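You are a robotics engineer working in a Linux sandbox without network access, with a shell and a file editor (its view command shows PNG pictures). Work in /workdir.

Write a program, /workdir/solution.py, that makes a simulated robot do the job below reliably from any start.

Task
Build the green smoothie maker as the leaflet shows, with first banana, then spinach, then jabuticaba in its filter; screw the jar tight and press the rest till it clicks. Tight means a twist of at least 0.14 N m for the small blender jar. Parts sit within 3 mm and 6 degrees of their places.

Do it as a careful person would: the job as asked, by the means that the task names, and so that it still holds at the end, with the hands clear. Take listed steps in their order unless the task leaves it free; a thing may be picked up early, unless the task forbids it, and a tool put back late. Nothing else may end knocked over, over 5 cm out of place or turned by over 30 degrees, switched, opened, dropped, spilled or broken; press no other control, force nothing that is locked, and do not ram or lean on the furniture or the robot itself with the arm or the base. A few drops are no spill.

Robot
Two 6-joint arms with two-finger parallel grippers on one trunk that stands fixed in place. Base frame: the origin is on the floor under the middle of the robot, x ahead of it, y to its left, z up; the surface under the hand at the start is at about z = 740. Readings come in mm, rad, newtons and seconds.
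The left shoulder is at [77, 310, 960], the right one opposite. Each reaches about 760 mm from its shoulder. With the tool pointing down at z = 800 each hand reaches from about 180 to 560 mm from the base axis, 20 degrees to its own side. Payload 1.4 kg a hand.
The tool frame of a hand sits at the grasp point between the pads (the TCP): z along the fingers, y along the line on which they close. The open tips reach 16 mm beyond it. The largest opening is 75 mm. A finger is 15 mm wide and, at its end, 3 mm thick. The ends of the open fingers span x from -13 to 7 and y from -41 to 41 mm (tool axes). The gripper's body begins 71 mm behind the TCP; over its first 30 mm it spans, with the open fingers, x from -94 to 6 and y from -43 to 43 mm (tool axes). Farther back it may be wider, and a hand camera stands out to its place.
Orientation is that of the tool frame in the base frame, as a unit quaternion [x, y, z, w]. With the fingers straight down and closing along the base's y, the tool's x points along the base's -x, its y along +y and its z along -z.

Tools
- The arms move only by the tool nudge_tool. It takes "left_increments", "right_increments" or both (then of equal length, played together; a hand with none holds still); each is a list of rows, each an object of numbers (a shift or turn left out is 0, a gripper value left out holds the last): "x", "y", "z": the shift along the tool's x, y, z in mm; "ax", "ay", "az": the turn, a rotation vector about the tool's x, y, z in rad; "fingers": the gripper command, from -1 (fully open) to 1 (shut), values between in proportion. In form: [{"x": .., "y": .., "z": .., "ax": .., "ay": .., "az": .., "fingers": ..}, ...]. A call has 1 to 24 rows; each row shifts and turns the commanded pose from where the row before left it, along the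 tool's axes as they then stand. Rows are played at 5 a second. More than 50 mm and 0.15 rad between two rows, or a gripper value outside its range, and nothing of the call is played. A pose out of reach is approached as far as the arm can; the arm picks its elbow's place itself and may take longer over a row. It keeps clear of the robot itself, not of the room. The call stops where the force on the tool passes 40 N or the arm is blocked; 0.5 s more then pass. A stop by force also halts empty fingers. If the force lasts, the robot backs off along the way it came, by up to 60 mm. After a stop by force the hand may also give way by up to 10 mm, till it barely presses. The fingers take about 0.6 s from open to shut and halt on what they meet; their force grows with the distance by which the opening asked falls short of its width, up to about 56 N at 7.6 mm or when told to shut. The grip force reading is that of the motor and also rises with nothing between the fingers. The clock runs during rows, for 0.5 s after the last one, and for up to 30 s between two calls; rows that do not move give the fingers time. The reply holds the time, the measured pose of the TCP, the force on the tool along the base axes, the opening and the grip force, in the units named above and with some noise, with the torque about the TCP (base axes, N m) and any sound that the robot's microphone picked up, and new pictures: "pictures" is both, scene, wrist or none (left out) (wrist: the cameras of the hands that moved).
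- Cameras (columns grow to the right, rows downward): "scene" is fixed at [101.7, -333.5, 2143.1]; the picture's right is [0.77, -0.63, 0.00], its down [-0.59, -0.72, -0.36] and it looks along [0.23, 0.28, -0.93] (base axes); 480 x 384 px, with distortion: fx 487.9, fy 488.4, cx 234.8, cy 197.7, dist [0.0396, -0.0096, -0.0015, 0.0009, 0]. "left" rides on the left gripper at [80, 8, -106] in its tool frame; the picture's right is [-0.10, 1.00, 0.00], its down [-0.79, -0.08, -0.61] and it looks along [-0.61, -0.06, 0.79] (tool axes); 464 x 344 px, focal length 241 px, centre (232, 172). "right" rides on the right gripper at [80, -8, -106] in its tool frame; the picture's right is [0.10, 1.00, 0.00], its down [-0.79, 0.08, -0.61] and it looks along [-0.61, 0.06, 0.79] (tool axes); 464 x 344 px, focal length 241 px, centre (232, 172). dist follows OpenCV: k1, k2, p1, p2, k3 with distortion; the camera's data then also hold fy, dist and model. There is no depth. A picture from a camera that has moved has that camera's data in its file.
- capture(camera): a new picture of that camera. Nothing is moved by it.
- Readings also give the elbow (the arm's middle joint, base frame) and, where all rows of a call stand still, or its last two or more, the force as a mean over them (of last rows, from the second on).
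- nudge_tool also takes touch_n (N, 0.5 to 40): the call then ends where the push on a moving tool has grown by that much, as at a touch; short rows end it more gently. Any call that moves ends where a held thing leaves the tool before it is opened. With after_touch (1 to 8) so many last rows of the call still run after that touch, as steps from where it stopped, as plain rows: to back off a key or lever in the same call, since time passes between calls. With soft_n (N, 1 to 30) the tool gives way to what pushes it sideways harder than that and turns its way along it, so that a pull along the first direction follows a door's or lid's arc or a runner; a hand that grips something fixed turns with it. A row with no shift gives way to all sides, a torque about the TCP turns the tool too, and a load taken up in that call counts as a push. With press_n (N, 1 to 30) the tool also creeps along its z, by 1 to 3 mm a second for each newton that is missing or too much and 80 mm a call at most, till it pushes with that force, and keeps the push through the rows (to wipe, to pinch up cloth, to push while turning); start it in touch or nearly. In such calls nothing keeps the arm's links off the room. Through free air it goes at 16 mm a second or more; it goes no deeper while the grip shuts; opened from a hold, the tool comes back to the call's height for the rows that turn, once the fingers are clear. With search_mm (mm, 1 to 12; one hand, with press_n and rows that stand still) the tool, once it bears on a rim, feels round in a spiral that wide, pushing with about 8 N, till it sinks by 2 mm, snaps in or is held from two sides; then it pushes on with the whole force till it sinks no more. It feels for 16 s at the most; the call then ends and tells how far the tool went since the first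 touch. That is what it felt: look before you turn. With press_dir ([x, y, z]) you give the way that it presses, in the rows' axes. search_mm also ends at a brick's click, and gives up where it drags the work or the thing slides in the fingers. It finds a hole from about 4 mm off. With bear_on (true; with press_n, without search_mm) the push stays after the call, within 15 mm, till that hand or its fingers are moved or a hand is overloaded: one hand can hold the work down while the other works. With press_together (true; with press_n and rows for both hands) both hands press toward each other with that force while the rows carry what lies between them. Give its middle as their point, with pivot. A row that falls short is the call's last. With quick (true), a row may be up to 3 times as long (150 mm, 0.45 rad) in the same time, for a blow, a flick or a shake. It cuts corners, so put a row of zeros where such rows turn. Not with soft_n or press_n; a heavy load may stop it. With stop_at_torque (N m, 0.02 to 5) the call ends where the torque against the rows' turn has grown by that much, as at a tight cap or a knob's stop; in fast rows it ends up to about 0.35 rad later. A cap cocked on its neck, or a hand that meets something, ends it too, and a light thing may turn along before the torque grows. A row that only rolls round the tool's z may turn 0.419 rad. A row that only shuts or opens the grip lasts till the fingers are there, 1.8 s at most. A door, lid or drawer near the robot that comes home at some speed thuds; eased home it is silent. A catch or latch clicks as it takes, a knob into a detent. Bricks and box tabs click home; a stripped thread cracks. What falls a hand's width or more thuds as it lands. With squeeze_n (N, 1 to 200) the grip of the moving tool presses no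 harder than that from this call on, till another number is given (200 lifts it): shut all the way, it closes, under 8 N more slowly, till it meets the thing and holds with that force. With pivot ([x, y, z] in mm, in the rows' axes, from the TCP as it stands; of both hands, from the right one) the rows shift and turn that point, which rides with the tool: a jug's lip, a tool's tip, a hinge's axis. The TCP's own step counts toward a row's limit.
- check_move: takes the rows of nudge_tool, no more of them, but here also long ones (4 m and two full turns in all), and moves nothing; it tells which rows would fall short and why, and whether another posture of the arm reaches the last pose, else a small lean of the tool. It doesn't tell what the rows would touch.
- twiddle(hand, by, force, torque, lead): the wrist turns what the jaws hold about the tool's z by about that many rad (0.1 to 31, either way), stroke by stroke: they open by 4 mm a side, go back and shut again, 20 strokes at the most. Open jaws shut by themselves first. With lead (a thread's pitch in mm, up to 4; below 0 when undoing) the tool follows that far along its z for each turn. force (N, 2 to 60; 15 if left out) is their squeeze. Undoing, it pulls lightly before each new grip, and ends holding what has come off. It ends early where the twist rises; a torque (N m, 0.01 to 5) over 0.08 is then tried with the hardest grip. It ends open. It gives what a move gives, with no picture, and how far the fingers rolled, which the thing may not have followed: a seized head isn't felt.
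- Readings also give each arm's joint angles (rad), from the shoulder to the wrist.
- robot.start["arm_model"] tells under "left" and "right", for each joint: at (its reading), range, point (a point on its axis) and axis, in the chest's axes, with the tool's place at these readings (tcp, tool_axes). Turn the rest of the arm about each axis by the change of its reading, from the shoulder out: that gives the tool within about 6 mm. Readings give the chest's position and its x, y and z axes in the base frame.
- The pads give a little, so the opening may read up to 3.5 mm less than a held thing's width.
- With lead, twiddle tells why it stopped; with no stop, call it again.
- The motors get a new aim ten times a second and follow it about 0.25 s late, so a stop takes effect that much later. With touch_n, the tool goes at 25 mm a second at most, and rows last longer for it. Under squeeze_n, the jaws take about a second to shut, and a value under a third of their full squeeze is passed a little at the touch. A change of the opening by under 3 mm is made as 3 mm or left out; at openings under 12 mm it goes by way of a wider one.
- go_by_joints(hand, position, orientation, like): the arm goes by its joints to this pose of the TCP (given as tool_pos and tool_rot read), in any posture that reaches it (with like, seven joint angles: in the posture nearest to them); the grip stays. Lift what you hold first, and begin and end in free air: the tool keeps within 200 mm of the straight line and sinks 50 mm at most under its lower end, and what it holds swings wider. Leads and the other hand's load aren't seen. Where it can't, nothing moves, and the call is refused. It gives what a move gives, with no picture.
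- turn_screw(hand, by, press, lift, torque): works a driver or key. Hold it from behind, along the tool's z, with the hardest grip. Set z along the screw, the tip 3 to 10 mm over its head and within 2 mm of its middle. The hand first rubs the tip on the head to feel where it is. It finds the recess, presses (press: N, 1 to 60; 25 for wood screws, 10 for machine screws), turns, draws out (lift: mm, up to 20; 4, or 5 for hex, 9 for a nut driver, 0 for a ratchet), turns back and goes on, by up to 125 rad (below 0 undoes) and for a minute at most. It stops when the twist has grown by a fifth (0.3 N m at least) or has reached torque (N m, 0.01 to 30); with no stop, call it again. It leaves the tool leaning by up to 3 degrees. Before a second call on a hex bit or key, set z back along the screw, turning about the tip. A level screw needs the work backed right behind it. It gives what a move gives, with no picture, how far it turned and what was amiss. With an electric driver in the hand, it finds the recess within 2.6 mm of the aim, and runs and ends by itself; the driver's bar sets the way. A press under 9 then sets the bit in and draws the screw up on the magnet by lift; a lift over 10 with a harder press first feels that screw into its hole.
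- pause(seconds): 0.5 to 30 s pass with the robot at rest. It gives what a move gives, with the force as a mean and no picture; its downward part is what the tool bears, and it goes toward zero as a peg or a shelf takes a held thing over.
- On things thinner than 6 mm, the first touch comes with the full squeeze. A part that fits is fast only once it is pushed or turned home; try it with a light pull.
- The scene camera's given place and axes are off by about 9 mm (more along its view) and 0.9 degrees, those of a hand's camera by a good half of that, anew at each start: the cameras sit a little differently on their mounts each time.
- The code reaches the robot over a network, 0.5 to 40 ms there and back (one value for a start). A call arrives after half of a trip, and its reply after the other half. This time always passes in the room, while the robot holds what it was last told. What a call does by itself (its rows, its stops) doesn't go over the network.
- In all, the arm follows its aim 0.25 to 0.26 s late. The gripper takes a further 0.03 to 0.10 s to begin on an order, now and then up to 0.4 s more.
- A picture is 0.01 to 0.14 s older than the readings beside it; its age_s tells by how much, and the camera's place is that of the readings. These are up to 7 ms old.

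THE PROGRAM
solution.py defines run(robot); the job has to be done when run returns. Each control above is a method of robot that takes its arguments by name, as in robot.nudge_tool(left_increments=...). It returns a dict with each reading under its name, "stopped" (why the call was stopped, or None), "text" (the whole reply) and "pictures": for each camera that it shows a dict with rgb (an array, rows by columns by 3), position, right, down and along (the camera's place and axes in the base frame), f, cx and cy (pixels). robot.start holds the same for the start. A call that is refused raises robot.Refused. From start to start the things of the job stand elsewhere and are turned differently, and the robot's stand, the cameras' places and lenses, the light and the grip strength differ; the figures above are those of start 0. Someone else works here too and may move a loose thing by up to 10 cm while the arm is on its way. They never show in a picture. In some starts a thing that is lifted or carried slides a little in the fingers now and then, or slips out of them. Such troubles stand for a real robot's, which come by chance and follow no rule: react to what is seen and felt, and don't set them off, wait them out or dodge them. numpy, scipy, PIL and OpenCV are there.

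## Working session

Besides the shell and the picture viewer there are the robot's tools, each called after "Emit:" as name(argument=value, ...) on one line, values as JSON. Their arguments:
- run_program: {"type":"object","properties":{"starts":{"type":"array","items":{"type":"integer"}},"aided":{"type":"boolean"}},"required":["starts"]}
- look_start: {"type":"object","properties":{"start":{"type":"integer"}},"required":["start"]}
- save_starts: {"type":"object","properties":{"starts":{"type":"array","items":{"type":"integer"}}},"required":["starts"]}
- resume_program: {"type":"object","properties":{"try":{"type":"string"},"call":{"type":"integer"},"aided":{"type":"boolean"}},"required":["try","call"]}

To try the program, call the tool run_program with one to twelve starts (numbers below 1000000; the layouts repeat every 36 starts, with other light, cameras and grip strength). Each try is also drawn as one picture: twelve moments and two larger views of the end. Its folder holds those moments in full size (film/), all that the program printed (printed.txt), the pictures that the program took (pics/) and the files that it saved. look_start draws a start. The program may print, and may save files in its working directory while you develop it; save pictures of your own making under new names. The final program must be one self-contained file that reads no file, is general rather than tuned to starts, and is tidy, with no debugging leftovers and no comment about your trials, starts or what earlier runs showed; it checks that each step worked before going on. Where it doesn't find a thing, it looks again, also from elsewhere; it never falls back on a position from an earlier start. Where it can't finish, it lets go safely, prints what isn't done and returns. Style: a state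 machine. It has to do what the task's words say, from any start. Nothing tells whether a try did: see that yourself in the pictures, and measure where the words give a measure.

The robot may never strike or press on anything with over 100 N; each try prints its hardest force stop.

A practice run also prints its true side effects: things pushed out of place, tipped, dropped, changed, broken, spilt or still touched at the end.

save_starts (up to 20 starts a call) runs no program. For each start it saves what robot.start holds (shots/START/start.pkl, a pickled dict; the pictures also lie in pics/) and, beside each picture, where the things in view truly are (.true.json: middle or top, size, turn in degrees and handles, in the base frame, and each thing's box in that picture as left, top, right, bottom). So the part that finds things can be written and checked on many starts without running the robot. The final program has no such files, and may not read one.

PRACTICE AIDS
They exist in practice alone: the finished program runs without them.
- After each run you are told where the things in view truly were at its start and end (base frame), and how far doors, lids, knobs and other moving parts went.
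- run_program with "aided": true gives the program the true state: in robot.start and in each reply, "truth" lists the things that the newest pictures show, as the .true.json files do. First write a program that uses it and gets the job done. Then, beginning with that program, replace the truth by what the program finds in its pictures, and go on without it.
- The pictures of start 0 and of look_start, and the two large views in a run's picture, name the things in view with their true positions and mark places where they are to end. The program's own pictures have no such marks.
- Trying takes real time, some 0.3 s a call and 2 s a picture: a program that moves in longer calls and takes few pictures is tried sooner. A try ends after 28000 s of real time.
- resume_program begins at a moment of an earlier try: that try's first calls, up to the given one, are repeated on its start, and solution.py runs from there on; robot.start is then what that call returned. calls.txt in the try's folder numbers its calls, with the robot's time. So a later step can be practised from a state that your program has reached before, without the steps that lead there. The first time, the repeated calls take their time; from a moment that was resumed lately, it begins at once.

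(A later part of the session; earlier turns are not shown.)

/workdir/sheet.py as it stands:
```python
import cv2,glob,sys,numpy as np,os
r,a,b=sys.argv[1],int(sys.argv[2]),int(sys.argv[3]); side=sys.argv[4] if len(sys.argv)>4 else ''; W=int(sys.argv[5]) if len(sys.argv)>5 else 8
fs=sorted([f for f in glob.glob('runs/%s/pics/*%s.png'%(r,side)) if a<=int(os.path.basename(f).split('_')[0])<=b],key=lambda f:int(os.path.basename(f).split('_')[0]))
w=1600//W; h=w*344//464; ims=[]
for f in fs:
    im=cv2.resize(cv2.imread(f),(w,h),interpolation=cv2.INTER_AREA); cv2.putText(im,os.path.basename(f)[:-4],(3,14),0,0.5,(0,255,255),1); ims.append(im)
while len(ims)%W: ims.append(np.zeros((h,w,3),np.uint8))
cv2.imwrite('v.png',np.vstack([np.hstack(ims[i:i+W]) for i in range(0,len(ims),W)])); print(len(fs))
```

Emit:
run_program(starts=[3601,3602,3605,3621,3623,3625,3627,3629,3631,3633,3634,3635], aided=false)

```text
start 3601: the program ran to its end; ended at 1254 s after 770 calls; force stops 0; side effects: none; picture: runs/069_start3601/film.png
truly, at the start (base frame, mm): green motor base middle [545.0, 54.0, 793.0], turned -78.0 degrees; jar pad middle [461.0, 385.0, 758.0], turned -91.0 degrees; impeller plate middle [353.0, 362.0, 759.0], turned -91.0 degrees; gasket middle [459.0, 250.0, 757.0], turned -91.0 degrees; filter tube middle [456.0, -384.0, 817.0], turned -93.0 degrees; banana chunk middle [341.0, -208.0, 768.0], turned -93.0 degrees; frozen spinach ball middle [336.0, -293.0, 764.0], turned -93.0 degrees; frozen jabuticaba middle [332.0, -377.0, 763.0], turned -93.0 degrees; drive clutch middle [344.0, 227.0, 756.0], turned -91.0 degrees; jar collar middle [569.0, 384.0, 769.0], turned -91.0 degrees; small blender jar middle [543.0, -263.0, 823.0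], turned -93.0 degrees; black jar lid middle [567.0, 249.0, 761.0], turned -91.0 degrees; filler cap middle [551.0, -389.0, 762.0], turned -93.0 degrees; grey draining board middle [460.0, 315.0, 747.0], turned -91.0 degrees; beige fruit board middle [441.0, -298.0, 746.0], turned -93.0 degrees
truly, at the end (base frame, mm): green motor base middle [545.0, 54.0, 793.0], turned -78.0 degrees; gasket middle [549.0, 55.0, 860.0], turned -119.0 degrees; filter tube middle [549.0, 56.0, 928.0], turned -43.0 degrees; banana chunk middle [548.0, 57.0, 896.0], turned -89.0 degrees; frozen spinach ball middle [549.0, 58.0, 931.0], turned -59.0 degrees; frozen jabuticaba middle [547.0, 55.0, 959.0], turned -43.0 degrees; jar collar middle [549.0, 55.0, 859.0], turned -133.0 degrees; small blender jar middle [552.0, 36.0, 938.0], turned -79.0 degrees; black jar lid middle [549.0, 55.0, 1018.0], turned -112.0 degrees; filler cap middle [549.0, 55.0, 1034.0], turned -47.0 degrees; beige fruit board middle [441.0, -298.0, 746.0], turned -93.0 degrees; grey draining board middle [460.0, 315.0, 747.0], turned -91.0 degrees
The smoothie maker is built.

start 3602: the program ran to its end; ended at 1255 s after 793 calls; force stops 0; side effects: none; picture: runs/069_start3602/film.png
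truly, at the start (base frame, mm): green motor base middle [543.0, 69.0, 793.0], turned -82.0 degrees; jar pad middle [430.0, 386.0, 758.0], turned -88.0 degrees; impeller plate middle [323.0, 358.0, 759.0], turned -88.0 degrees; gasket middle [435.0, 251.0, 757.0], turned -88.0 degrees; filter tube middle [481.0, -366.0, 817.0], turned -87.0 degrees; banana chunk middle [346.0, -204.0, 768.0], turned -87.0 degrees; frozen spinach ball middle [351.0, -288.0, 764.0], turned -87.0 degrees; frozen jabuticaba middle [356.0, -373.0, 763.0], turned -87.0 degrees; drive clutch middle [320.0, 222.0, 756.0], turned -88.0 degrees; jar collar middle [538.0, 389.0, 769.0], turned -88.0 degrees; small blender jar middle [553.0, -236.0, 823.0], turned -87.0 degrees; black jar lid middle [543.0, 254.0, 761.0], turned -88.0 degrees; filler cap middle [576.0, -361.0, 762.0], turned -87.0 degrees; beige fruit board middle [456.0, -282.0, 746.0], turned -87.0 degrees; grey draining board middle [433.0, 316.0, 747.0], turned -88.0 degrees
truly, at the end (base frame, mm): green motor base middle [543.0, 69.0, 793.0], turned -82.0 degrees; gasket middle [548.0, 71.0, 860.0], turned -115.0 degrees; filter tube middle [549.0, 69.0, 928.0], turned -40.0 degrees; banana chunk middle [548.0, 71.0, 896.0], turned -68.0 degrees; frozen spinach ball middle [550.0, 70.0, 931.0], turned -51.0 degrees; frozen jabuticaba middle [547.0, 70.0, 959.0], turned -39.0 degrees; jar collar middle [547.0, 70.0, 859.0], turned -129.0 degrees; small blender jar middle [549.0, 51.0, 938.0], turned -85.0 degrees; black jar lid middle [547.0, 70.0, 1018.0], turned -107.0 degrees; filler cap middle [547.0, 70.0, 1034.0], turned -43.0 degrees; grey draining board middle [433.0, 316.0, 747.0], turned -88.0 degrees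; beige fruit board middle [456.0, -282.0, 746.0], turned -87.0 degrees
The smoothie maker is built.

start 3605: the program ran to its end; ended at 1313 s after 826 calls; force stops 0; side effects: none; picture: runs/069_start3605/film.png
truly, at the start (base frame, mm): green motor base middle [517.0, -9.0, 793.0], turned -123.0 degrees; jar pad middle [435.0, 349.0, 758.0], turned -83.0 degrees; impeller plate middle [331.0, 311.0, 759.0], turned -83.0 degrees; gasket middle [451.0, 215.0, 757.0], turned -83.0 degrees; filter tube middle [454.0, -375.0, 817.0], turned -98.0 degrees; banana chunk middle [353.0, -190.0, 768.0], turned -98.0 degrees; frozen spinach ball middle [342.0, -274.0, 764.0], turned -98.0 degrees; frozen jabuticaba middle [330.0, -358.0, 763.0], turned -98.0 degrees; drive clutch middle [340.0, 176.0, 756.0], turned -83.0 degrees; jar collar middle [542.0, 363.0, 769.0], turned -83.0 degrees; small blender jar middle [550.0, -261.0, 823.0], turned -98.0 degrees; black jar lid middle [559.0, 229.0, 761.0], turned -83.0 degrees; filler cap middle [548.0, -388.0, 762.0], turned -98.0 degrees; grey draining board middle [443.0, 280.0, 747.0], turned -83.0 degrees; beige fruit board middle [446.0, -288.0, 746.0], turned -98.0 degrees
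truly, at the end (base frame, mm): green motor base middle [517.0, -9.0, 793.0], turned -123.0 degrees; gasket middle [521.0, -11.0, 860.0], turned -122.0 degrees; filter tube middle [522.0, -11.0, 928.0], turned -54.0 degrees; banana chunk middle [521.0, -11.0, 896.0], turned -86.0 degrees; frozen spinach ball middle [523.0, -13.0, 931.0], turned -70.0 degrees; frozen jabuticaba middle [520.0, -10.0, 959.0], turned -52.0 degrees; jar collar middle [521.0, -12.0, 859.0], turned -133.0 degrees; small blender jar middle [510.0, -27.0, 938.0], turned -125.0 degrees; black jar lid middle [521.0, -12.0, 1018.0], turned -108.0 degrees; filler cap middle [521.0, -12.0, 1034.0], turned -55.0 degrees; grey draining board middle [444.0, 280.0, 747.0], turned -83.0 degrees; beige fruit board middle [446.0, -288.0, 746.0], turned -98.0 degrees
The smoothie maker is built.

start 3621: the program ran to its end; ended at 1256 s after 804 calls; force stops 0; side effects: none; picture: runs/069_start3621/film.png
truly, at the start (base frame, mm): green motor base middle [524.0, 19.0, 793.0], turned -128.0 degrees; jar pad middle [460.0, 361.0, 758.0], turned -86.0 degrees; impeller plate middle [354.0, 329.0, 759.0], turned -86.0 degrees; gasket middle [469.0, 226.0, 757.0], turned -86.0 degrees; filter tube middle [452.0, -371.0, 817.0], turned -95.0 degrees; banana chunk middle [342.0, -191.0, 768.0], turned -95.0 degrees; frozen spinach ball middle [335.0, -275.0, 764.0], turned -95.0 degrees; frozen jabuticaba middle [328.0, -360.0, 763.0], turned -95.0 degrees; drive clutch middle [355.0, 194.0, 756.0], turned -86.0 degrees; jar collar middle [568.0, 368.0, 769.0], turned -86.0 degrees; small blender jar middle [543.0, -253.0, 823.0], turned -95.0 degrees; black jar lid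 middle [576.0, 233.0, 761.0], turned -86.0 degrees; filler cap middle [547.0, -379.0, 762.0], turned -95.0 degrees; grey draining board middle [464.0, 291.0, 747.0], turned -86.0 degrees; beige fruit board middle [440.0, -285.0, 746.0], turned -95.0 degrees
truly, at the end (base frame, mm): green motor base middle [524.0, 20.0, 793.0], turned -128.0 degrees; impeller plate middle [526.0, 18.0, 865.0], turned -143.0 degrees; gasket middle [526.0, 17.0, 860.0], turned -127.0 degrees; filter tube middle [525.0, 19.0, 928.0], turned -51.0 degrees; banana chunk middle [525.0, 18.0, 896.0], turned -84.0 degrees; frozen spinach ball middle [527.0, 19.0, 931.0], turned -64.0 degrees; frozen jabuticaba middle [525.0, 19.0, 959.0], turned -48.0 degrees; jar collar middle [527.0, 17.0, 859.0], turned -140.0 degrees; small blender jar middle [514.0, 3.0, 938.0], turned -131.0 degrees; black jar lid middle [527.0, 17.0, 1018.0], turned -111.0 degrees; filler cap middle [527.0, 17.0, 1034.0], turned -51.0 degrees; beige fruit board middle [440.0, -285.0, 746.0], turned -95.0 degrees; grey draining board middle [465.0, 291.0, 747.0], turned -86.0 degrees
The smoothie maker is built.

start 3623: the program ran to its end; ended at 1354 s after 864 calls; force stops 0; side effects: none; picture: runs/069_start3623/film.png
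truly, at the start (base frame, mm): green motor base middle [541.0, 42.0, 793.0], turned -53.0 degrees; jar pad middle [434.0, 392.0, 758.0], turned -85.0 degrees; impeller plate middle [328.0, 358.0, 759.0], turned -85.0 degrees; gasket middle [445.0, 257.0, 757.0], turned -85.0 degrees; filter tube middle [484.0, -368.0, 817.0], turned -87.0 degrees; banana chunk middle [350.0, -205.0, 768.0], turned -87.0 degrees; frozen spinach ball middle [355.0, -290.0, 764.0], turned -87.0 degrees; frozen jabuticaba middle [360.0, -375.0, 763.0], turned -87.0 degrees; drive clutch middle [332.0, 223.0, 756.0], turned -85.0 degrees; jar collar middle [542.0, 401.0, 769.0], turned -85.0 degrees; small blender jar middle [557.0, -237.0, 823.0], turned -87.0 degrees; black jar lid middle [553.0, 266.0, 761.0], turned -85.0 degrees; filler cap middle [579.0, -362.0, 762.0], turned -87.0 degrees; grey draining board middle [440.0, 322.0, 747.0], turned -85.0 degrees; beige fruit board middle [460.0, -284.0, 746.0], turned -87.0 degrees
truly, at the end (base frame, mm): green motor base middle [540.0, 43.0, 793.0], turned -54.0 degrees; impeller plate middle [543.0, 46.0, 865.0], turned -138.0 degrees; gasket middle [543.0, 46.0, 860.0], turned -118.0 degrees; filter tube middle [543.0, 46.0, 928.0], turned -44.0 degrees; banana chunk middle [544.0, 46.0, 896.0], turned -68.0 degrees; frozen spinach ball middle [543.0, 46.0, 931.0], turned -53.0 degrees; frozen jabuticaba middle [542.0, 43.0, 959.0], turned -38.0 degrees; jar collar middle [543.0, 45.0, 859.0], turned -134.0 degrees; small blender jar middle [554.0, 30.0, 938.0], turned -54.0 degrees; black jar lid middle [543.0, 45.0, 1018.0], turned -108.0 degrees; filler cap middle [543.0, 45.0, 1034.0], turned -45.0 degrees; grey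 draining board middle [440.0, 323.0, 747.0], turned -85.0 degrees; beige fruit board middle [460.0, -284.0, 746.0], turned -87.0 degrees
The smoothie maker is built.

start 3625: the program ran to its end; ended at 1417 s after 907 calls; force stops 0; side effects: none; picture: runs/069_start3625/film.png
truly, at the start (base frame, mm): green motor base middle [525.0, 26.0, 793.0], turned -107.0 degrees; jar pad middle [466.0, 371.0, 758.0], turned -100.0 degrees; impeller plate middle [355.0, 366.0, 759.0], turned -100.0 degrees; gasket middle [441.0, 238.0, 757.0], turned -100.0 degrees; filter tube middle [470.0, -372.0, 817.0], turned -87.0 degrees; banana chunk middle [335.0, -210.0, 768.0], turned -87.0 degrees; frozen spinach ball middle [340.0, -295.0, 764.0], turned -87.0 degrees; frozen jabuticaba middle [345.0, -380.0, 763.0], turned -87.0 degrees; drive clutch middle [324.0, 235.0, 756.0], turned -100.0 degrees; jar collar middle [572.0, 351.0, 769.0], turned -100.0 degrees; small blender jar middle [543.0, -242.0, 823.0], turned -87.0 degrees; black jar lid middle [548.0, 219.0, 761.0], turned -100.0 degrees; filler cap middle [565.0, -367.0, 762.0], turned -87.0 degrees; grey draining board middle [453.0, 302.0, 747.0], turned -100.0 degrees; beige fruit board middle [445.0, -289.0, 746.0], turned -87.0 degrees
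truly, at the end (base frame, mm): green motor base middle [525.0, 26.0, 793.0], turned -107.0 degrees; impeller plate middle [528.0, 25.0, 865.0], turned -170.0 degrees; gasket middle [529.0, 25.0, 860.0], turned -129.0 degrees; filter tube middle [528.0, 26.0, 928.0], turned -42.0 degrees; banana chunk middle [528.0, 25.0, 896.0], turned -70.0 degrees; frozen spinach ball middle [528.0, 24.0, 931.0], turned -52.0 degrees; frozen jabuticaba middle [528.0, 28.0, 959.0], turned -32.0 degrees; jar collar middle [529.0, 24.0, 859.0], turned -145.0 degrees; small blender jar middle [522.0, 6.0, 938.0], turned -109.0 degrees; black jar lid middle [529.0, 24.0, 1019.0], turned -121.0 degrees; filler cap middle [529.0, 24.0, 1034.0], turned -44.0 degrees; beige fruit board middle [445.0, -289.0, 746.0], turned -87.0 degrees; grey draining board middle [453.0, 302.0, 747.0], turned -100.0 degrees
grasp: the clutch is not where it was
grasp: the left arm fell short: stopped in row 9 (left hand): the held thing left the tool; the commanded pose is now the measured one
The smoothie maker is built.

start 3627: the program ran to its end; ended at 1268 s after 802 calls; force stops 0; side effects: none; picture: runs/069_start3627/film.png
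truly, at the start (base frame, mm): green motor base middle [569.0, 26.0, 793.0], turned -76.0 degrees; jar pad middle [443.0, 342.0, 758.0], turned -88.0 degrees; impeller plate middle [336.0, 313.0, 759.0], turned -88.0 degrees; gasket middle [449.0, 207.0, 757.0], turned -88.0 degrees; filter tube middle [462.0, -367.0, 817.0], turned -95.0 degrees; banana chunk middle [351.0, -188.0, 768.0], turned -95.0 degrees; frozen spinach ball middle [345.0, -273.0, 764.0], turned -95.0 degrees; frozen jabuticaba middle [338.0, -357.0, 763.0], turned -95.0 degrees; drive clutch middle [335.0, 177.0, 756.0], turned -88.0 degrees; jar collar middle [551.0, 346.0, 769.0], turned -88.0 degrees; small blender jar middle [552.0, -248.0, 823.0], turned -95.0 degrees; black jar lid middle [557.0, 212.0, 761.0], turned -88.0 degrees; filler cap middle [557.0, -375.0, 762.0], turned -95.0 degrees; grey draining board middle [446.0, 272.0, 747.0], turned -88.0 degrees; beige fruit board middle [449.0, -281.0, 746.0], turned -95.0 degrees
truly, at the end (base frame, mm): green motor base middle [569.0, 26.0, 793.0], turned -76.0 degrees; impeller plate middle [572.0, 28.0, 865.0], turned -133.0 degrees; gasket middle [572.0, 28.0, 860.0], turned -117.0 degrees; filter tube middle [572.0, 28.0, 928.0], turned -53.0 degrees; banana chunk middle [573.0, 28.0, 896.0], turned -83.0 degrees; frozen spinach ball middle [574.0, 29.0, 931.0], turned -68.0 degrees; frozen jabuticaba middle [573.0, 28.0, 959.0], turned -52.0 degrees; jar collar middle [573.0, 27.0, 859.0], turned -128.0 degrees; small blender jar middle [574.0, 8.0, 938.0], turned -86.0 degrees; black jar lid middle [573.0, 27.0, 1018.0], turned -106.0 degrees; filler cap middle [573.0, 27.0, 1034.0], turned -54.0 degrees; grey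 draining board middle [446.0, 273.0, 747.0], turned -88.0 degrees; beige fruit board middle [449.0, -281.0, 746.0], turned -95.0 degrees
tighten: the left arm fell short: stopped in row 4 (left hand): the arm was blocked (hand on something outside); the commanded pose is now the measured one
The smoothie maker is built.

start 3629: the program ran to its end; ended at 1286 s after 821 calls; force stops 0; side effects: none; picture: runs/069_start3629/film.png
truly, at the start (base frame, mm): green motor base middle [555.0, -4.0, 793.0], turned -100.0 degrees; jar pad middle [443.0, 390.0, 758.0], turned -86.0 degrees; impeller plate middle [337.0, 358.0, 759.0], turned -86.0 degrees; gasket middle [452.0, 255.0, 757.0], turned -86.0 degrees; filter tube middle [471.0, -397.0, 817.0], turned -85.0 degrees; banana chunk middle [332.0, -238.0, 768.0], turned -85.0 degrees; frozen spinach ball middle [339.0, -323.0, 764.0], turned -85.0 degrees; frozen jabuticaba middle [347.0, -408.0, 763.0], turned -85.0 degrees; drive clutch middle [338.0, 223.0, 756.0], turned -86.0 degrees; jar collar middle [551.0, 397.0, 769.0], turned -86.0 degrees; small blender jar middle [540.0, -265.0, 823.0], turned -85.0 degrees; black jar lid middle [559.0, 262.0, 761.0], turned -86.0 degrees; filler cap middle [566.0, -389.0, 762.0], turned -85.0 degrees; beige fruit board middle [444.0, -314.0, 746.0], turned -85.0 degrees; grey draining board middle [447.0, 320.0, 747.0], turned -86.0 degrees
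truly, at the end (base frame, mm): green motor base middle [555.0, -4.0, 793.0], turned -101.0 degrees; gasket middle [559.0, -4.0, 860.0], turned -122.0 degrees; filter tube middle [559.0, -3.0, 928.0], turned -41.0 degrees; banana chunk middle [558.0, -2.0, 896.0], turned -80.0 degrees; frozen spinach ball middle [559.0, -1.0, 931.0], turned -50.0 degrees; frozen jabuticaba middle [557.0, -4.0, 959.0], turned -35.0 degrees; jar collar middle [559.0, -5.0, 859.0], turned -136.0 degrees; small blender jar middle [552.0, -23.0, 938.0], turned -111.0 degrees; black jar lid middle [559.0, -5.0, 1018.0], turned -113.0 degrees; filler cap middle [559.0, -5.0, 1034.0], turned -45.0 degrees; beige fruit board middle [444.0, -314.0, 746.0], turned -85.0 degrees; grey draining board middle [447.0, 320.0, 747.0], turned -86.0 degrees
grasp: the right arm fell short: stopped in row 5 (right hand): the held thing left the tool; the commanded pose is now the measured one
The smoothie maker is built.

start 3631: the program ran to its end; ended at 1306 s after 808 calls; force stops 0; side effects: none; picture: runs/069_start3631/film.png
truly, at the start (base frame, mm): green motor base middle [580.0, 12.0, 793.0], turned -90.0 degrees; jar pad middle [469.0, 354.0, 758.0], turned -94.0 degrees; impeller plate middle [360.0, 337.0, 759.0], turned -94.0 degrees; gasket middle [459.0, 220.0, 757.0], turned -94.0 degrees; filter tube middle [451.0, -376.0, 817.0], turned -96.0 degrees; banana chunk middle [343.0, -194.0, 768.0], turned -96.0 degrees; frozen spinach ball middle [335.0, -279.0, 764.0], turned -96.0 degrees; frozen jabuticaba middle [327.0, -364.0, 763.0], turned -96.0 degrees; drive clutch middle [343.0, 203.0, 756.0], turned -94.0 degrees; jar collar middle [577.0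, 347.0, 769.0], turned -94.0 degrees; small blender jar middle [543.0, -258.0, 823.0], turned -96.0 degrees; black jar lid middle [567.0, 212.0, 761.0], turned -94.0 degrees; filler cap middle [546.0, -385.0, 762.0], turned -96.0 degrees; beige fruit board middle [440.0, -289.0, 746.0], turned -96.0 degrees; grey draining board middle [464.0, 285.0, 747.0], turned -94.0 degrees
truly, at the end (base frame, mm): green motor base middle [580.0, 12.0, 793.0], turned -90.0 degrees; impeller plate middle [584.0, 13.0, 865.0], turned -147.0 degrees; gasket middle [585.0, 13.0, 860.0], turned -130.0 degrees; filter tube middle [586.0, 14.0, 928.0], turned -53.0 degrees; banana chunk middle [587.0, 15.0, 896.0], turned -97.0 degrees; frozen spinach ball middle [586.0, 13.0, 931.0], turned -66.0 degrees; frozen jabuticaba middle [587.0, 16.0, 959.0], turned -50.0 degrees; jar collar middle [584.0, 12.0, 859.0], turned -135.0 degrees; small blender jar middle [583.0, -7.0, 938.0], turned -93.0 degrees; black jar lid middle [584.0, 12.0, 1018.0], turned -134.0 degrees; filler cap middle [584.0, 12.0, 1034.0], turned -55.0 degrees; beige fruit board middle [440.0, -289.0, 746.0], turned -96.0 degrees; grey draining board middle [464.0, 285.0, 747.0], turned -94.0 degrees
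grasp: the lid is not where it was
The smoothie maker is built.

start 3633: the program ran to its end; ended at 1418 s after 903 calls; force stops 0; side effects: none; picture: runs/069_start3633/film.png
truly, at the start (base frame, mm): green motor base middle [528.0, -24.0, 793.0], turned -70.0 degrees; jar pad middle [431.0, 384.0, 758.0], turned -90.0 degrees; impeller plate middle [323.0, 359.0, 759.0], turned -90.0 degrees; gasket middle [432.0, 249.0, 757.0], turned -90.0 degrees; filter tube middle [458.0, -403.0, 817.0], turned -98.0 degrees; banana chunk middle [358.0, -217.0, 768.0], turned -98.0 degrees; frozen spinach ball middle [346.0, -301.0, 764.0], turned -98.0 degrees; frozen jabuticaba middle [334.0, -385.0, 763.0], turned -98.0 degrees; drive clutch middle [317.0, 224.0, 756.0], turned -90.0 degrees; jar collar middle [539.0, 385.0, 769.0], turned -90.0 degrees; small blender jar middle [555.0, -289.0, 823.0], turned -98.0 degrees; black jar lid middle [540.0, 250.0, 761.0], turned -90.0 degrees; filler cap middle [552.0, -416.0, 762.0], turned -98.0 degrees; grey draining board middle [431.0, 314.0, 747.0], turned -90.0 degrees; beige fruit board middle [450.0, -316.0, 746.0], turned -98.0 degrees
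truly, at the end (base frame, mm): green motor base middle [528.0, -24.0, 793.0], turned -70.0 degrees; gasket middle [533.0, -22.0, 860.0], turned -115.0 degrees; filter tube middle [534.0, -23.0, 928.0], turned -49.0 degrees; banana chunk middle [534.0, -22.0, 896.0], turned -85.0 degrees; frozen spinach ball middle [535.0, -24.0, 931.0], turned -67.0 degrees; frozen jabuticaba middle [532.0, -21.0, 959.0], turned -51.0 degrees; jar collar middle [532.0, -23.0, 859.0], turned -133.0 degrees; small blender jar middle [539.0, -40.0, 938.0], turned -68.0 degrees; black jar lid middle [532.0, -23.0, 1018.0], turned -118.0 degrees; filler cap middle [532.0, -23.0, 1034.0], turned -54.0 degrees; grey draining board middle [432.0, 314.0, 747.0], turned -90.0 degrees; beige fruit board middle [450.0, -316.0, 746.0], turned -98.0 degrees
grasp: the impeller is not where it was
The smoothie maker is built.

start 3634: the program ran to its end; ended at 1343 s after 860 calls; force stops 0; side effects: none; picture: runs/069_start3634/film.png
truly, at the start (base frame, mm): green motor base middle [533.0, 48.0, 793.0], turned -56.0 degrees; jar pad middle [446.0, 395.0, 758.0], turned -92.0 degrees; impeller plate middle [337.0, 374.0, 759.0], turned -92.0 degrees; gasket middle [440.0, 260.0, 757.0], turned -92.0 degrees; filter tube middle [460.0, -383.0, 817.0], turned -96.0 degrees; banana chunk middle [353.0, -201.0, 768.0], turned -96.0 degrees; frozen spinach ball middle [344.0, -286.0, 764.0], turned -96.0 degrees; frozen jabuticaba middle [336.0, -370.0, 763.0], turned -96.0 degrees; drive clutch middle [325.0, 239.0, 756.0], turned -92.0 degrees; jar collar middle [554.0, 390.0, 769.0], turned -92.0 degrees; small blender jar middle [553.0, -266.0, 823.0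], turned -96.0 degrees; black jar lid middle [548.0, 255.0, 761.0], turned -92.0 degrees; filler cap middle [555.0, -393.0, 762.0], turned -96.0 degrees; grey draining board middle [443.0, 325.0, 747.0], turned -92.0 degrees; beige fruit board middle [449.0, -296.0, 746.0], turned -96.0 degrees
truly, at the end (base frame, mm): green motor base middle [533.0, 48.0, 793.0], turned -56.0 degrees; impeller plate middle [536.0, 50.0, 865.0], turned -136.0 degrees; gasket middle [537.0, 51.0, 860.0], turned -115.0 degrees; filter tube middle [538.0, 52.0, 928.0], turned -47.0 degrees; banana chunk middle [538.0, 53.0, 896.0], turned -78.0 degrees; frozen spinach ball middle [539.0, 51.0, 931.0], turned -63.0 degrees; frozen jabuticaba middle [535.0, 53.0, 959.0], turned -45.0 degrees; jar collar middle [536.0, 51.0, 859.0], turned -133.0 degrees; small blender jar middle [548.0, 35.0, 938.0], turned -52.0 degrees; black jar lid middle [536.0, 51.0, 1018.0], turned -115.0 degrees; filler cap middle [536.0, 50.0, 1034.0], turned -49.0 degrees; grey draining board middle [443.0, 325.0, 747.0], turned -92.0 degrees; beige fruit board middle [449.0, -296.0, 746.0], turned -96.0 degrees
The smoothie maker is built.

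start 3635: the program ran to its end; ended at 2319 s after 1539 calls; force stops 1, the hardest at 40 N; side effects: bl banana is still touched; picture: runs/069_start3635/film.png
truly, at the start (base frame, mm): green motor base middle [549.0, 29.0, 793.0], turned -92.0 degrees; jar pad middle [436.0, 365.0, 758.0], turned -86.0 degrees; impeller plate middle [330.0, 333.0, 759.0], turned -86.0 degrees; gasket middle [445.0, 230.0, 757.0], turned -86.0 degrees; filter tube middle [463.0, -382.0, 817.0], turned -91.0 degrees; banana chunk middle [341.0, -210.0, 768.0], turned -91.0 degrees; frozen spinach ball middle [340.0, -295.0, 764.0], turned -91.0 degrees; frozen jabuticaba middle [338.0, -380.0, 763.0], turned -91.0 degrees; drive clutch middle [332.0, 197.0, 756.0], turned -86.0 degrees; jar collar middle [544.0, 372.0, 769.0], turned -86.0 degrees; small blender jar middle [545.0, -258.0, 823.0], turned -91.0 degrees; black jar lid middle [553.0, 237.0, 761.0], turned -86.0 degrees; filler cap middle [558.0, -384.0, 762.0], turned -91.0 degrees; grey draining board middle [441.0, 295.0, 747.0], turned -86.0 degrees; beige fruit board middle [445.0, -297.0, 746.0], turned -91.0 degrees
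truly, at the end (base frame, mm): green motor base middle [549.0, 29.0, 793.0], turned -93.0 degrees; impeller plate middle [554.0, 28.0, 867.0], turned -124.0 degrees; gasket middle [554.0, 28.0, 862.0], turned -108.0 degrees; filter tube middle [546.0, 34.0, 934.0], turned -48.0 degrees; banana chunk middle [551.0, 31.0, 1034.0], turned -77.0 degrees; frozen spinach ball middle [340.0, -295.0, 764.0], turned -91.0 degrees; frozen jabuticaba middle [338.0, -380.0, 763.0], turned -91.0 degrees; jar collar middle [553.0, 29.0, 861.0], turned -124.0 degrees; small blender jar middle [555.0, 10.0, 939.0], turned -85.0 degrees; black jar lid middle [553.0, 237.0, 761.0], turned -86.0 degrees; filler cap middle [558.0, -384.0, 762.0], turned -91.0 degrees; grey draining board middle [441.0, 295.0, 747.0], turned -86.0 degrees; blender leaflet middle [781.0, 205.0, 873.0], turned -87.0 degrees; beige fruit board middle [445.0, -297.0, 746.0], turned -91.0 degrees
grasp: the clutch is not where it was
insert: the left arm fell short: stopped in row 6 (left hand): the force on the tool passed its limit at 40 N (the readings are from after the stop); the commanded pose is now the measured one
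insert: the banana does not go in
insert: the banana does not go in
insert: the right arm fell short: stopped in row 16 (right hand): the arm was blocked; the commanded pose is now the measured one
put_back: the right arm has no free way to [ 324. -212.  804.]
insert: the right arm fell short: stopped in row 6 (right hand): the arm was blocked; the commanded pose is now the measured one
insert: the right arm fell short: stopped in row 7 (right hand): the arm was blocked (hand on something outside); the commanded pose is now the measured one
put_back: the right arm has no free way to [ 324. -211.  797.]
insert: the right arm fell short: stopped in row 6 (right hand): the arm was blocked (hand on something outside); the commanded pose is now the measured one
insert: the right arm fell short: stopped in row 7 (right hand): the arm was blocked (hand on something outside); the commanded pose is now the measured one
put_back: the right arm has no free way to [ 322. -211.  799.]
insert: the right arm fell short: stopped in row 17 (right hand): the arm was blocked (hand on something outside); the commanded pose is now the measured one
give_up: the right arm has no free way to [ 322. -211.  795.]
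finish: the right arm has no free way to [ 330. -300. 1005.]
Not done: banana, spinach, jabuticaba, lid, cap.
```

```bash
cd /workdir; python3 sheet.py 069_start3635 40 330 left 12 && cp v.png v1.png; python3 sheet.py 069_start3635 330 900 left 12 && cp v.png v2.png; cat dev1.py | head -80
```

```text
48
82


# ================================================================ development harness
import pickle, base64, zlib, time, io, traceback
np.set_printoptions(precision=1, suppress=True, linewidth=200)
NAMES={'green motor base':'base','jar pad':'pad','impeller plate':'impeller','gasket':'gasket','filter tube':'filter','banana chunk':'banana','frozen spinach ball':'spinach','frozen jabuticaba':'jabuticaba','drive clutch':'clutch','jar collar':'collar','small blender jar':'jar','black jar lid':'lid','filler cap':'cap'}
GOES=[]; TRUTH={}; CALLS=[]; OUT=[]; LOOKS=[]; MARKS={}; DEV={}
def print(*a,**k):
    OUT.append(' '.join(str(x) for x in a).replace('  ',' ').replace('[ ','['))
def note(s):
    OUT[-1]+=' '+s.replace('  ',' ').replace('[ ','[')
def true_foot(n):
    t=TRUTH[n]; p=np.array(t['centre'],float)-UP*(SHAPES[n].height/2 if n!='base' else -39); a=np.radians(t['yaw'])
    if n=='base': p+=4*heading(a+np.pi/2)
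    if n=='jar': p-=19*heading(a)
    return p
class Spy:
    def __init__(s,robot):
        s.r=robot; s.start=robot.start; s.Refused=robot.Refused; s.n=0; s.t=0; s.note(robot.start)
    def note(s,o):
        s.t=o.get('t',s.t)
        for t in o.get('truth') or []:
            if t['name'] in NAMES:
                n=NAMES[t['name']]; old=true_foot(n) if n in TRUTH else None; TRUTH[n]=dict(t,call=s.n); job=DEV.get('job')
                if old is not None and job and not isinstance(job.parts[n].carrier,Limb) and job.parts[n].carrier is None and np.linalg.norm(true_foot(n)-old)>5:
                    print('!! TRUTH moved',n,old,'->',true_foot(n),'tilt',t['tilt'],'yaw',t['yaw'])
    def __getattr__(s,name):
        f=getattr(s.r,name)
        def call(**kw):
            o=f(**kw); s.n+=1; s.note(o); CALLS.append((s.n,name,kw,{k:v for k,v in o.items() if k not in ('pictures','truth','text')}))
            if name=='capture': s.last=o['pictures'][kw['camera']]
            else:
                extra=[l for l in o['text'].split('\n') if l.strip() and not l.startswith(('left_','right_','t:','chest','left joints','right joints','stops so far','taken'))]
                opts={k:v for k,v in kw.items() if 'increments' not in k}
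                if o['stopped'] or opts or extra:
                    side='left' if 'left_increments' in kw else 'right'
                    print('   #%d t%.0f'%(s.n,o['t']),side[0],opts or '','f',np.array(o[side+'_ft_force']),'w',o[side+'_grip_width'],'gf',o[side+'_gripper_force'],'|',' '.join(extra)[:300])
            return o
        return call
class Packer(pickle.Pickler):
    def persistent_id(s,o):
        if isinstance(o,Spy): return ('robot',)
        if isinstance(o,State): return ('state',o.name)
        if isinstance(o,Step): return ('step',o.name)
        if isinstance(o,Shape): return ('shape',next(n for n,v in SHAPES.items() if v is o))
        if isinstance(o,type) and globals().get(o.__name__) is o and o.__name__ in ('Job','Arm','Belief','Part','Chain'): return ('class',o.__name__)
    def reducer_override(s,o):
        if type(o).__name__ in ('Job','Arm','Belief','Part','Chain'): return (object.__new__,(type(o),),{k:(None if k=='picture' else v) for k,v in o.__dict__.items()})
        return NotImplemented
def pack(job):
    f=io.BytesIO(); Packer(f).dump(job); return zlib.compress(f.getvalue())
def unpack(data,robot=None):
    u=pickle.Unpickler(io.BytesIO(zlib.decompress(data)))
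    class U(pickle.Unpickler):
        def persistent_load(s,p): return {'robot':lambda:robot,'state':lambda:State[p[1]],'step':lambda:next(x for x in STEPS if x.name==p[1]),'shape':lambda:SHAPES[p[1]],'class':lambda:globals()[p[1]]}[p[0]]()
    job=U(io.BytesIO(zlib.decompress(data))).load()
    job.__dict__.setdefault('felt',np.zeros(3)); job.__dict__.setdefault('left_open',0); job.__dict__.setdefault('slipped',False); job.__dict__.setdefault('yaws_tried',[]); job.belief.__dict__.setdefault('sounds',[])
    for n,p in job.parts.items(): q=Part(n,p.slot); p.least_share,p.clear_share,p.least_tint=q.least_share,q.clear_share,q.least_tint
    for a in job.arms: a.offset,a.slope,a.play,a.seat,a.shift=np.split(a.errors,[6,12,18,24])
    for a in job.arms:
        if 'lag' in a.__dict__: a.aim=a.angles+a.__dict__.pop('lag')+a.lead(a.angles,a.effort)
    return job
def wrap(cls,name):
    def deco(g):
        f=getattr(cls,name); setattr(cls,name,lambda *a,**k: g(f,*a,**k))
    return deco
def tell(job,n):
    p=job.parts[n]; t=TRUTH.get(n)
    if not p.found: return
    rel=p.carrier is not None and np.linalg.norm((p.foot-job.base.foot)[:2])<40; h=p.shape.height/2
    c=carry(p.pose,h*UP); c=(carry(inverse(job.base.pose),c) if rel else c)-h*UP
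    s='   %s est %s tilt %.1f'%(n,c,tilt_of(p.pose))
    if t and 'base' in TRUTH:
        tf=true_foot(n)-true_foot('base')*rel; s+=' | err %s true tilt %d yaw %d%s'%(c-tf,t['tilt'],t['yaw'],'' if t['call']>=job.robot.n-1 else ' (old)')
    print(s)
def instrument():
    @wrap(Arm,'look')
    def _(f,arm):
        v=f(arm); r=arm.robot; print('  look%d #%d %s:'%(len(LOOKS),r.n,arm.side[0]))
        LOOKS.append(dict(call=r.n,side=arm.side,pic=r.last,job=pack(DEV['job']),truth=dict(TRUTH))); return v
```

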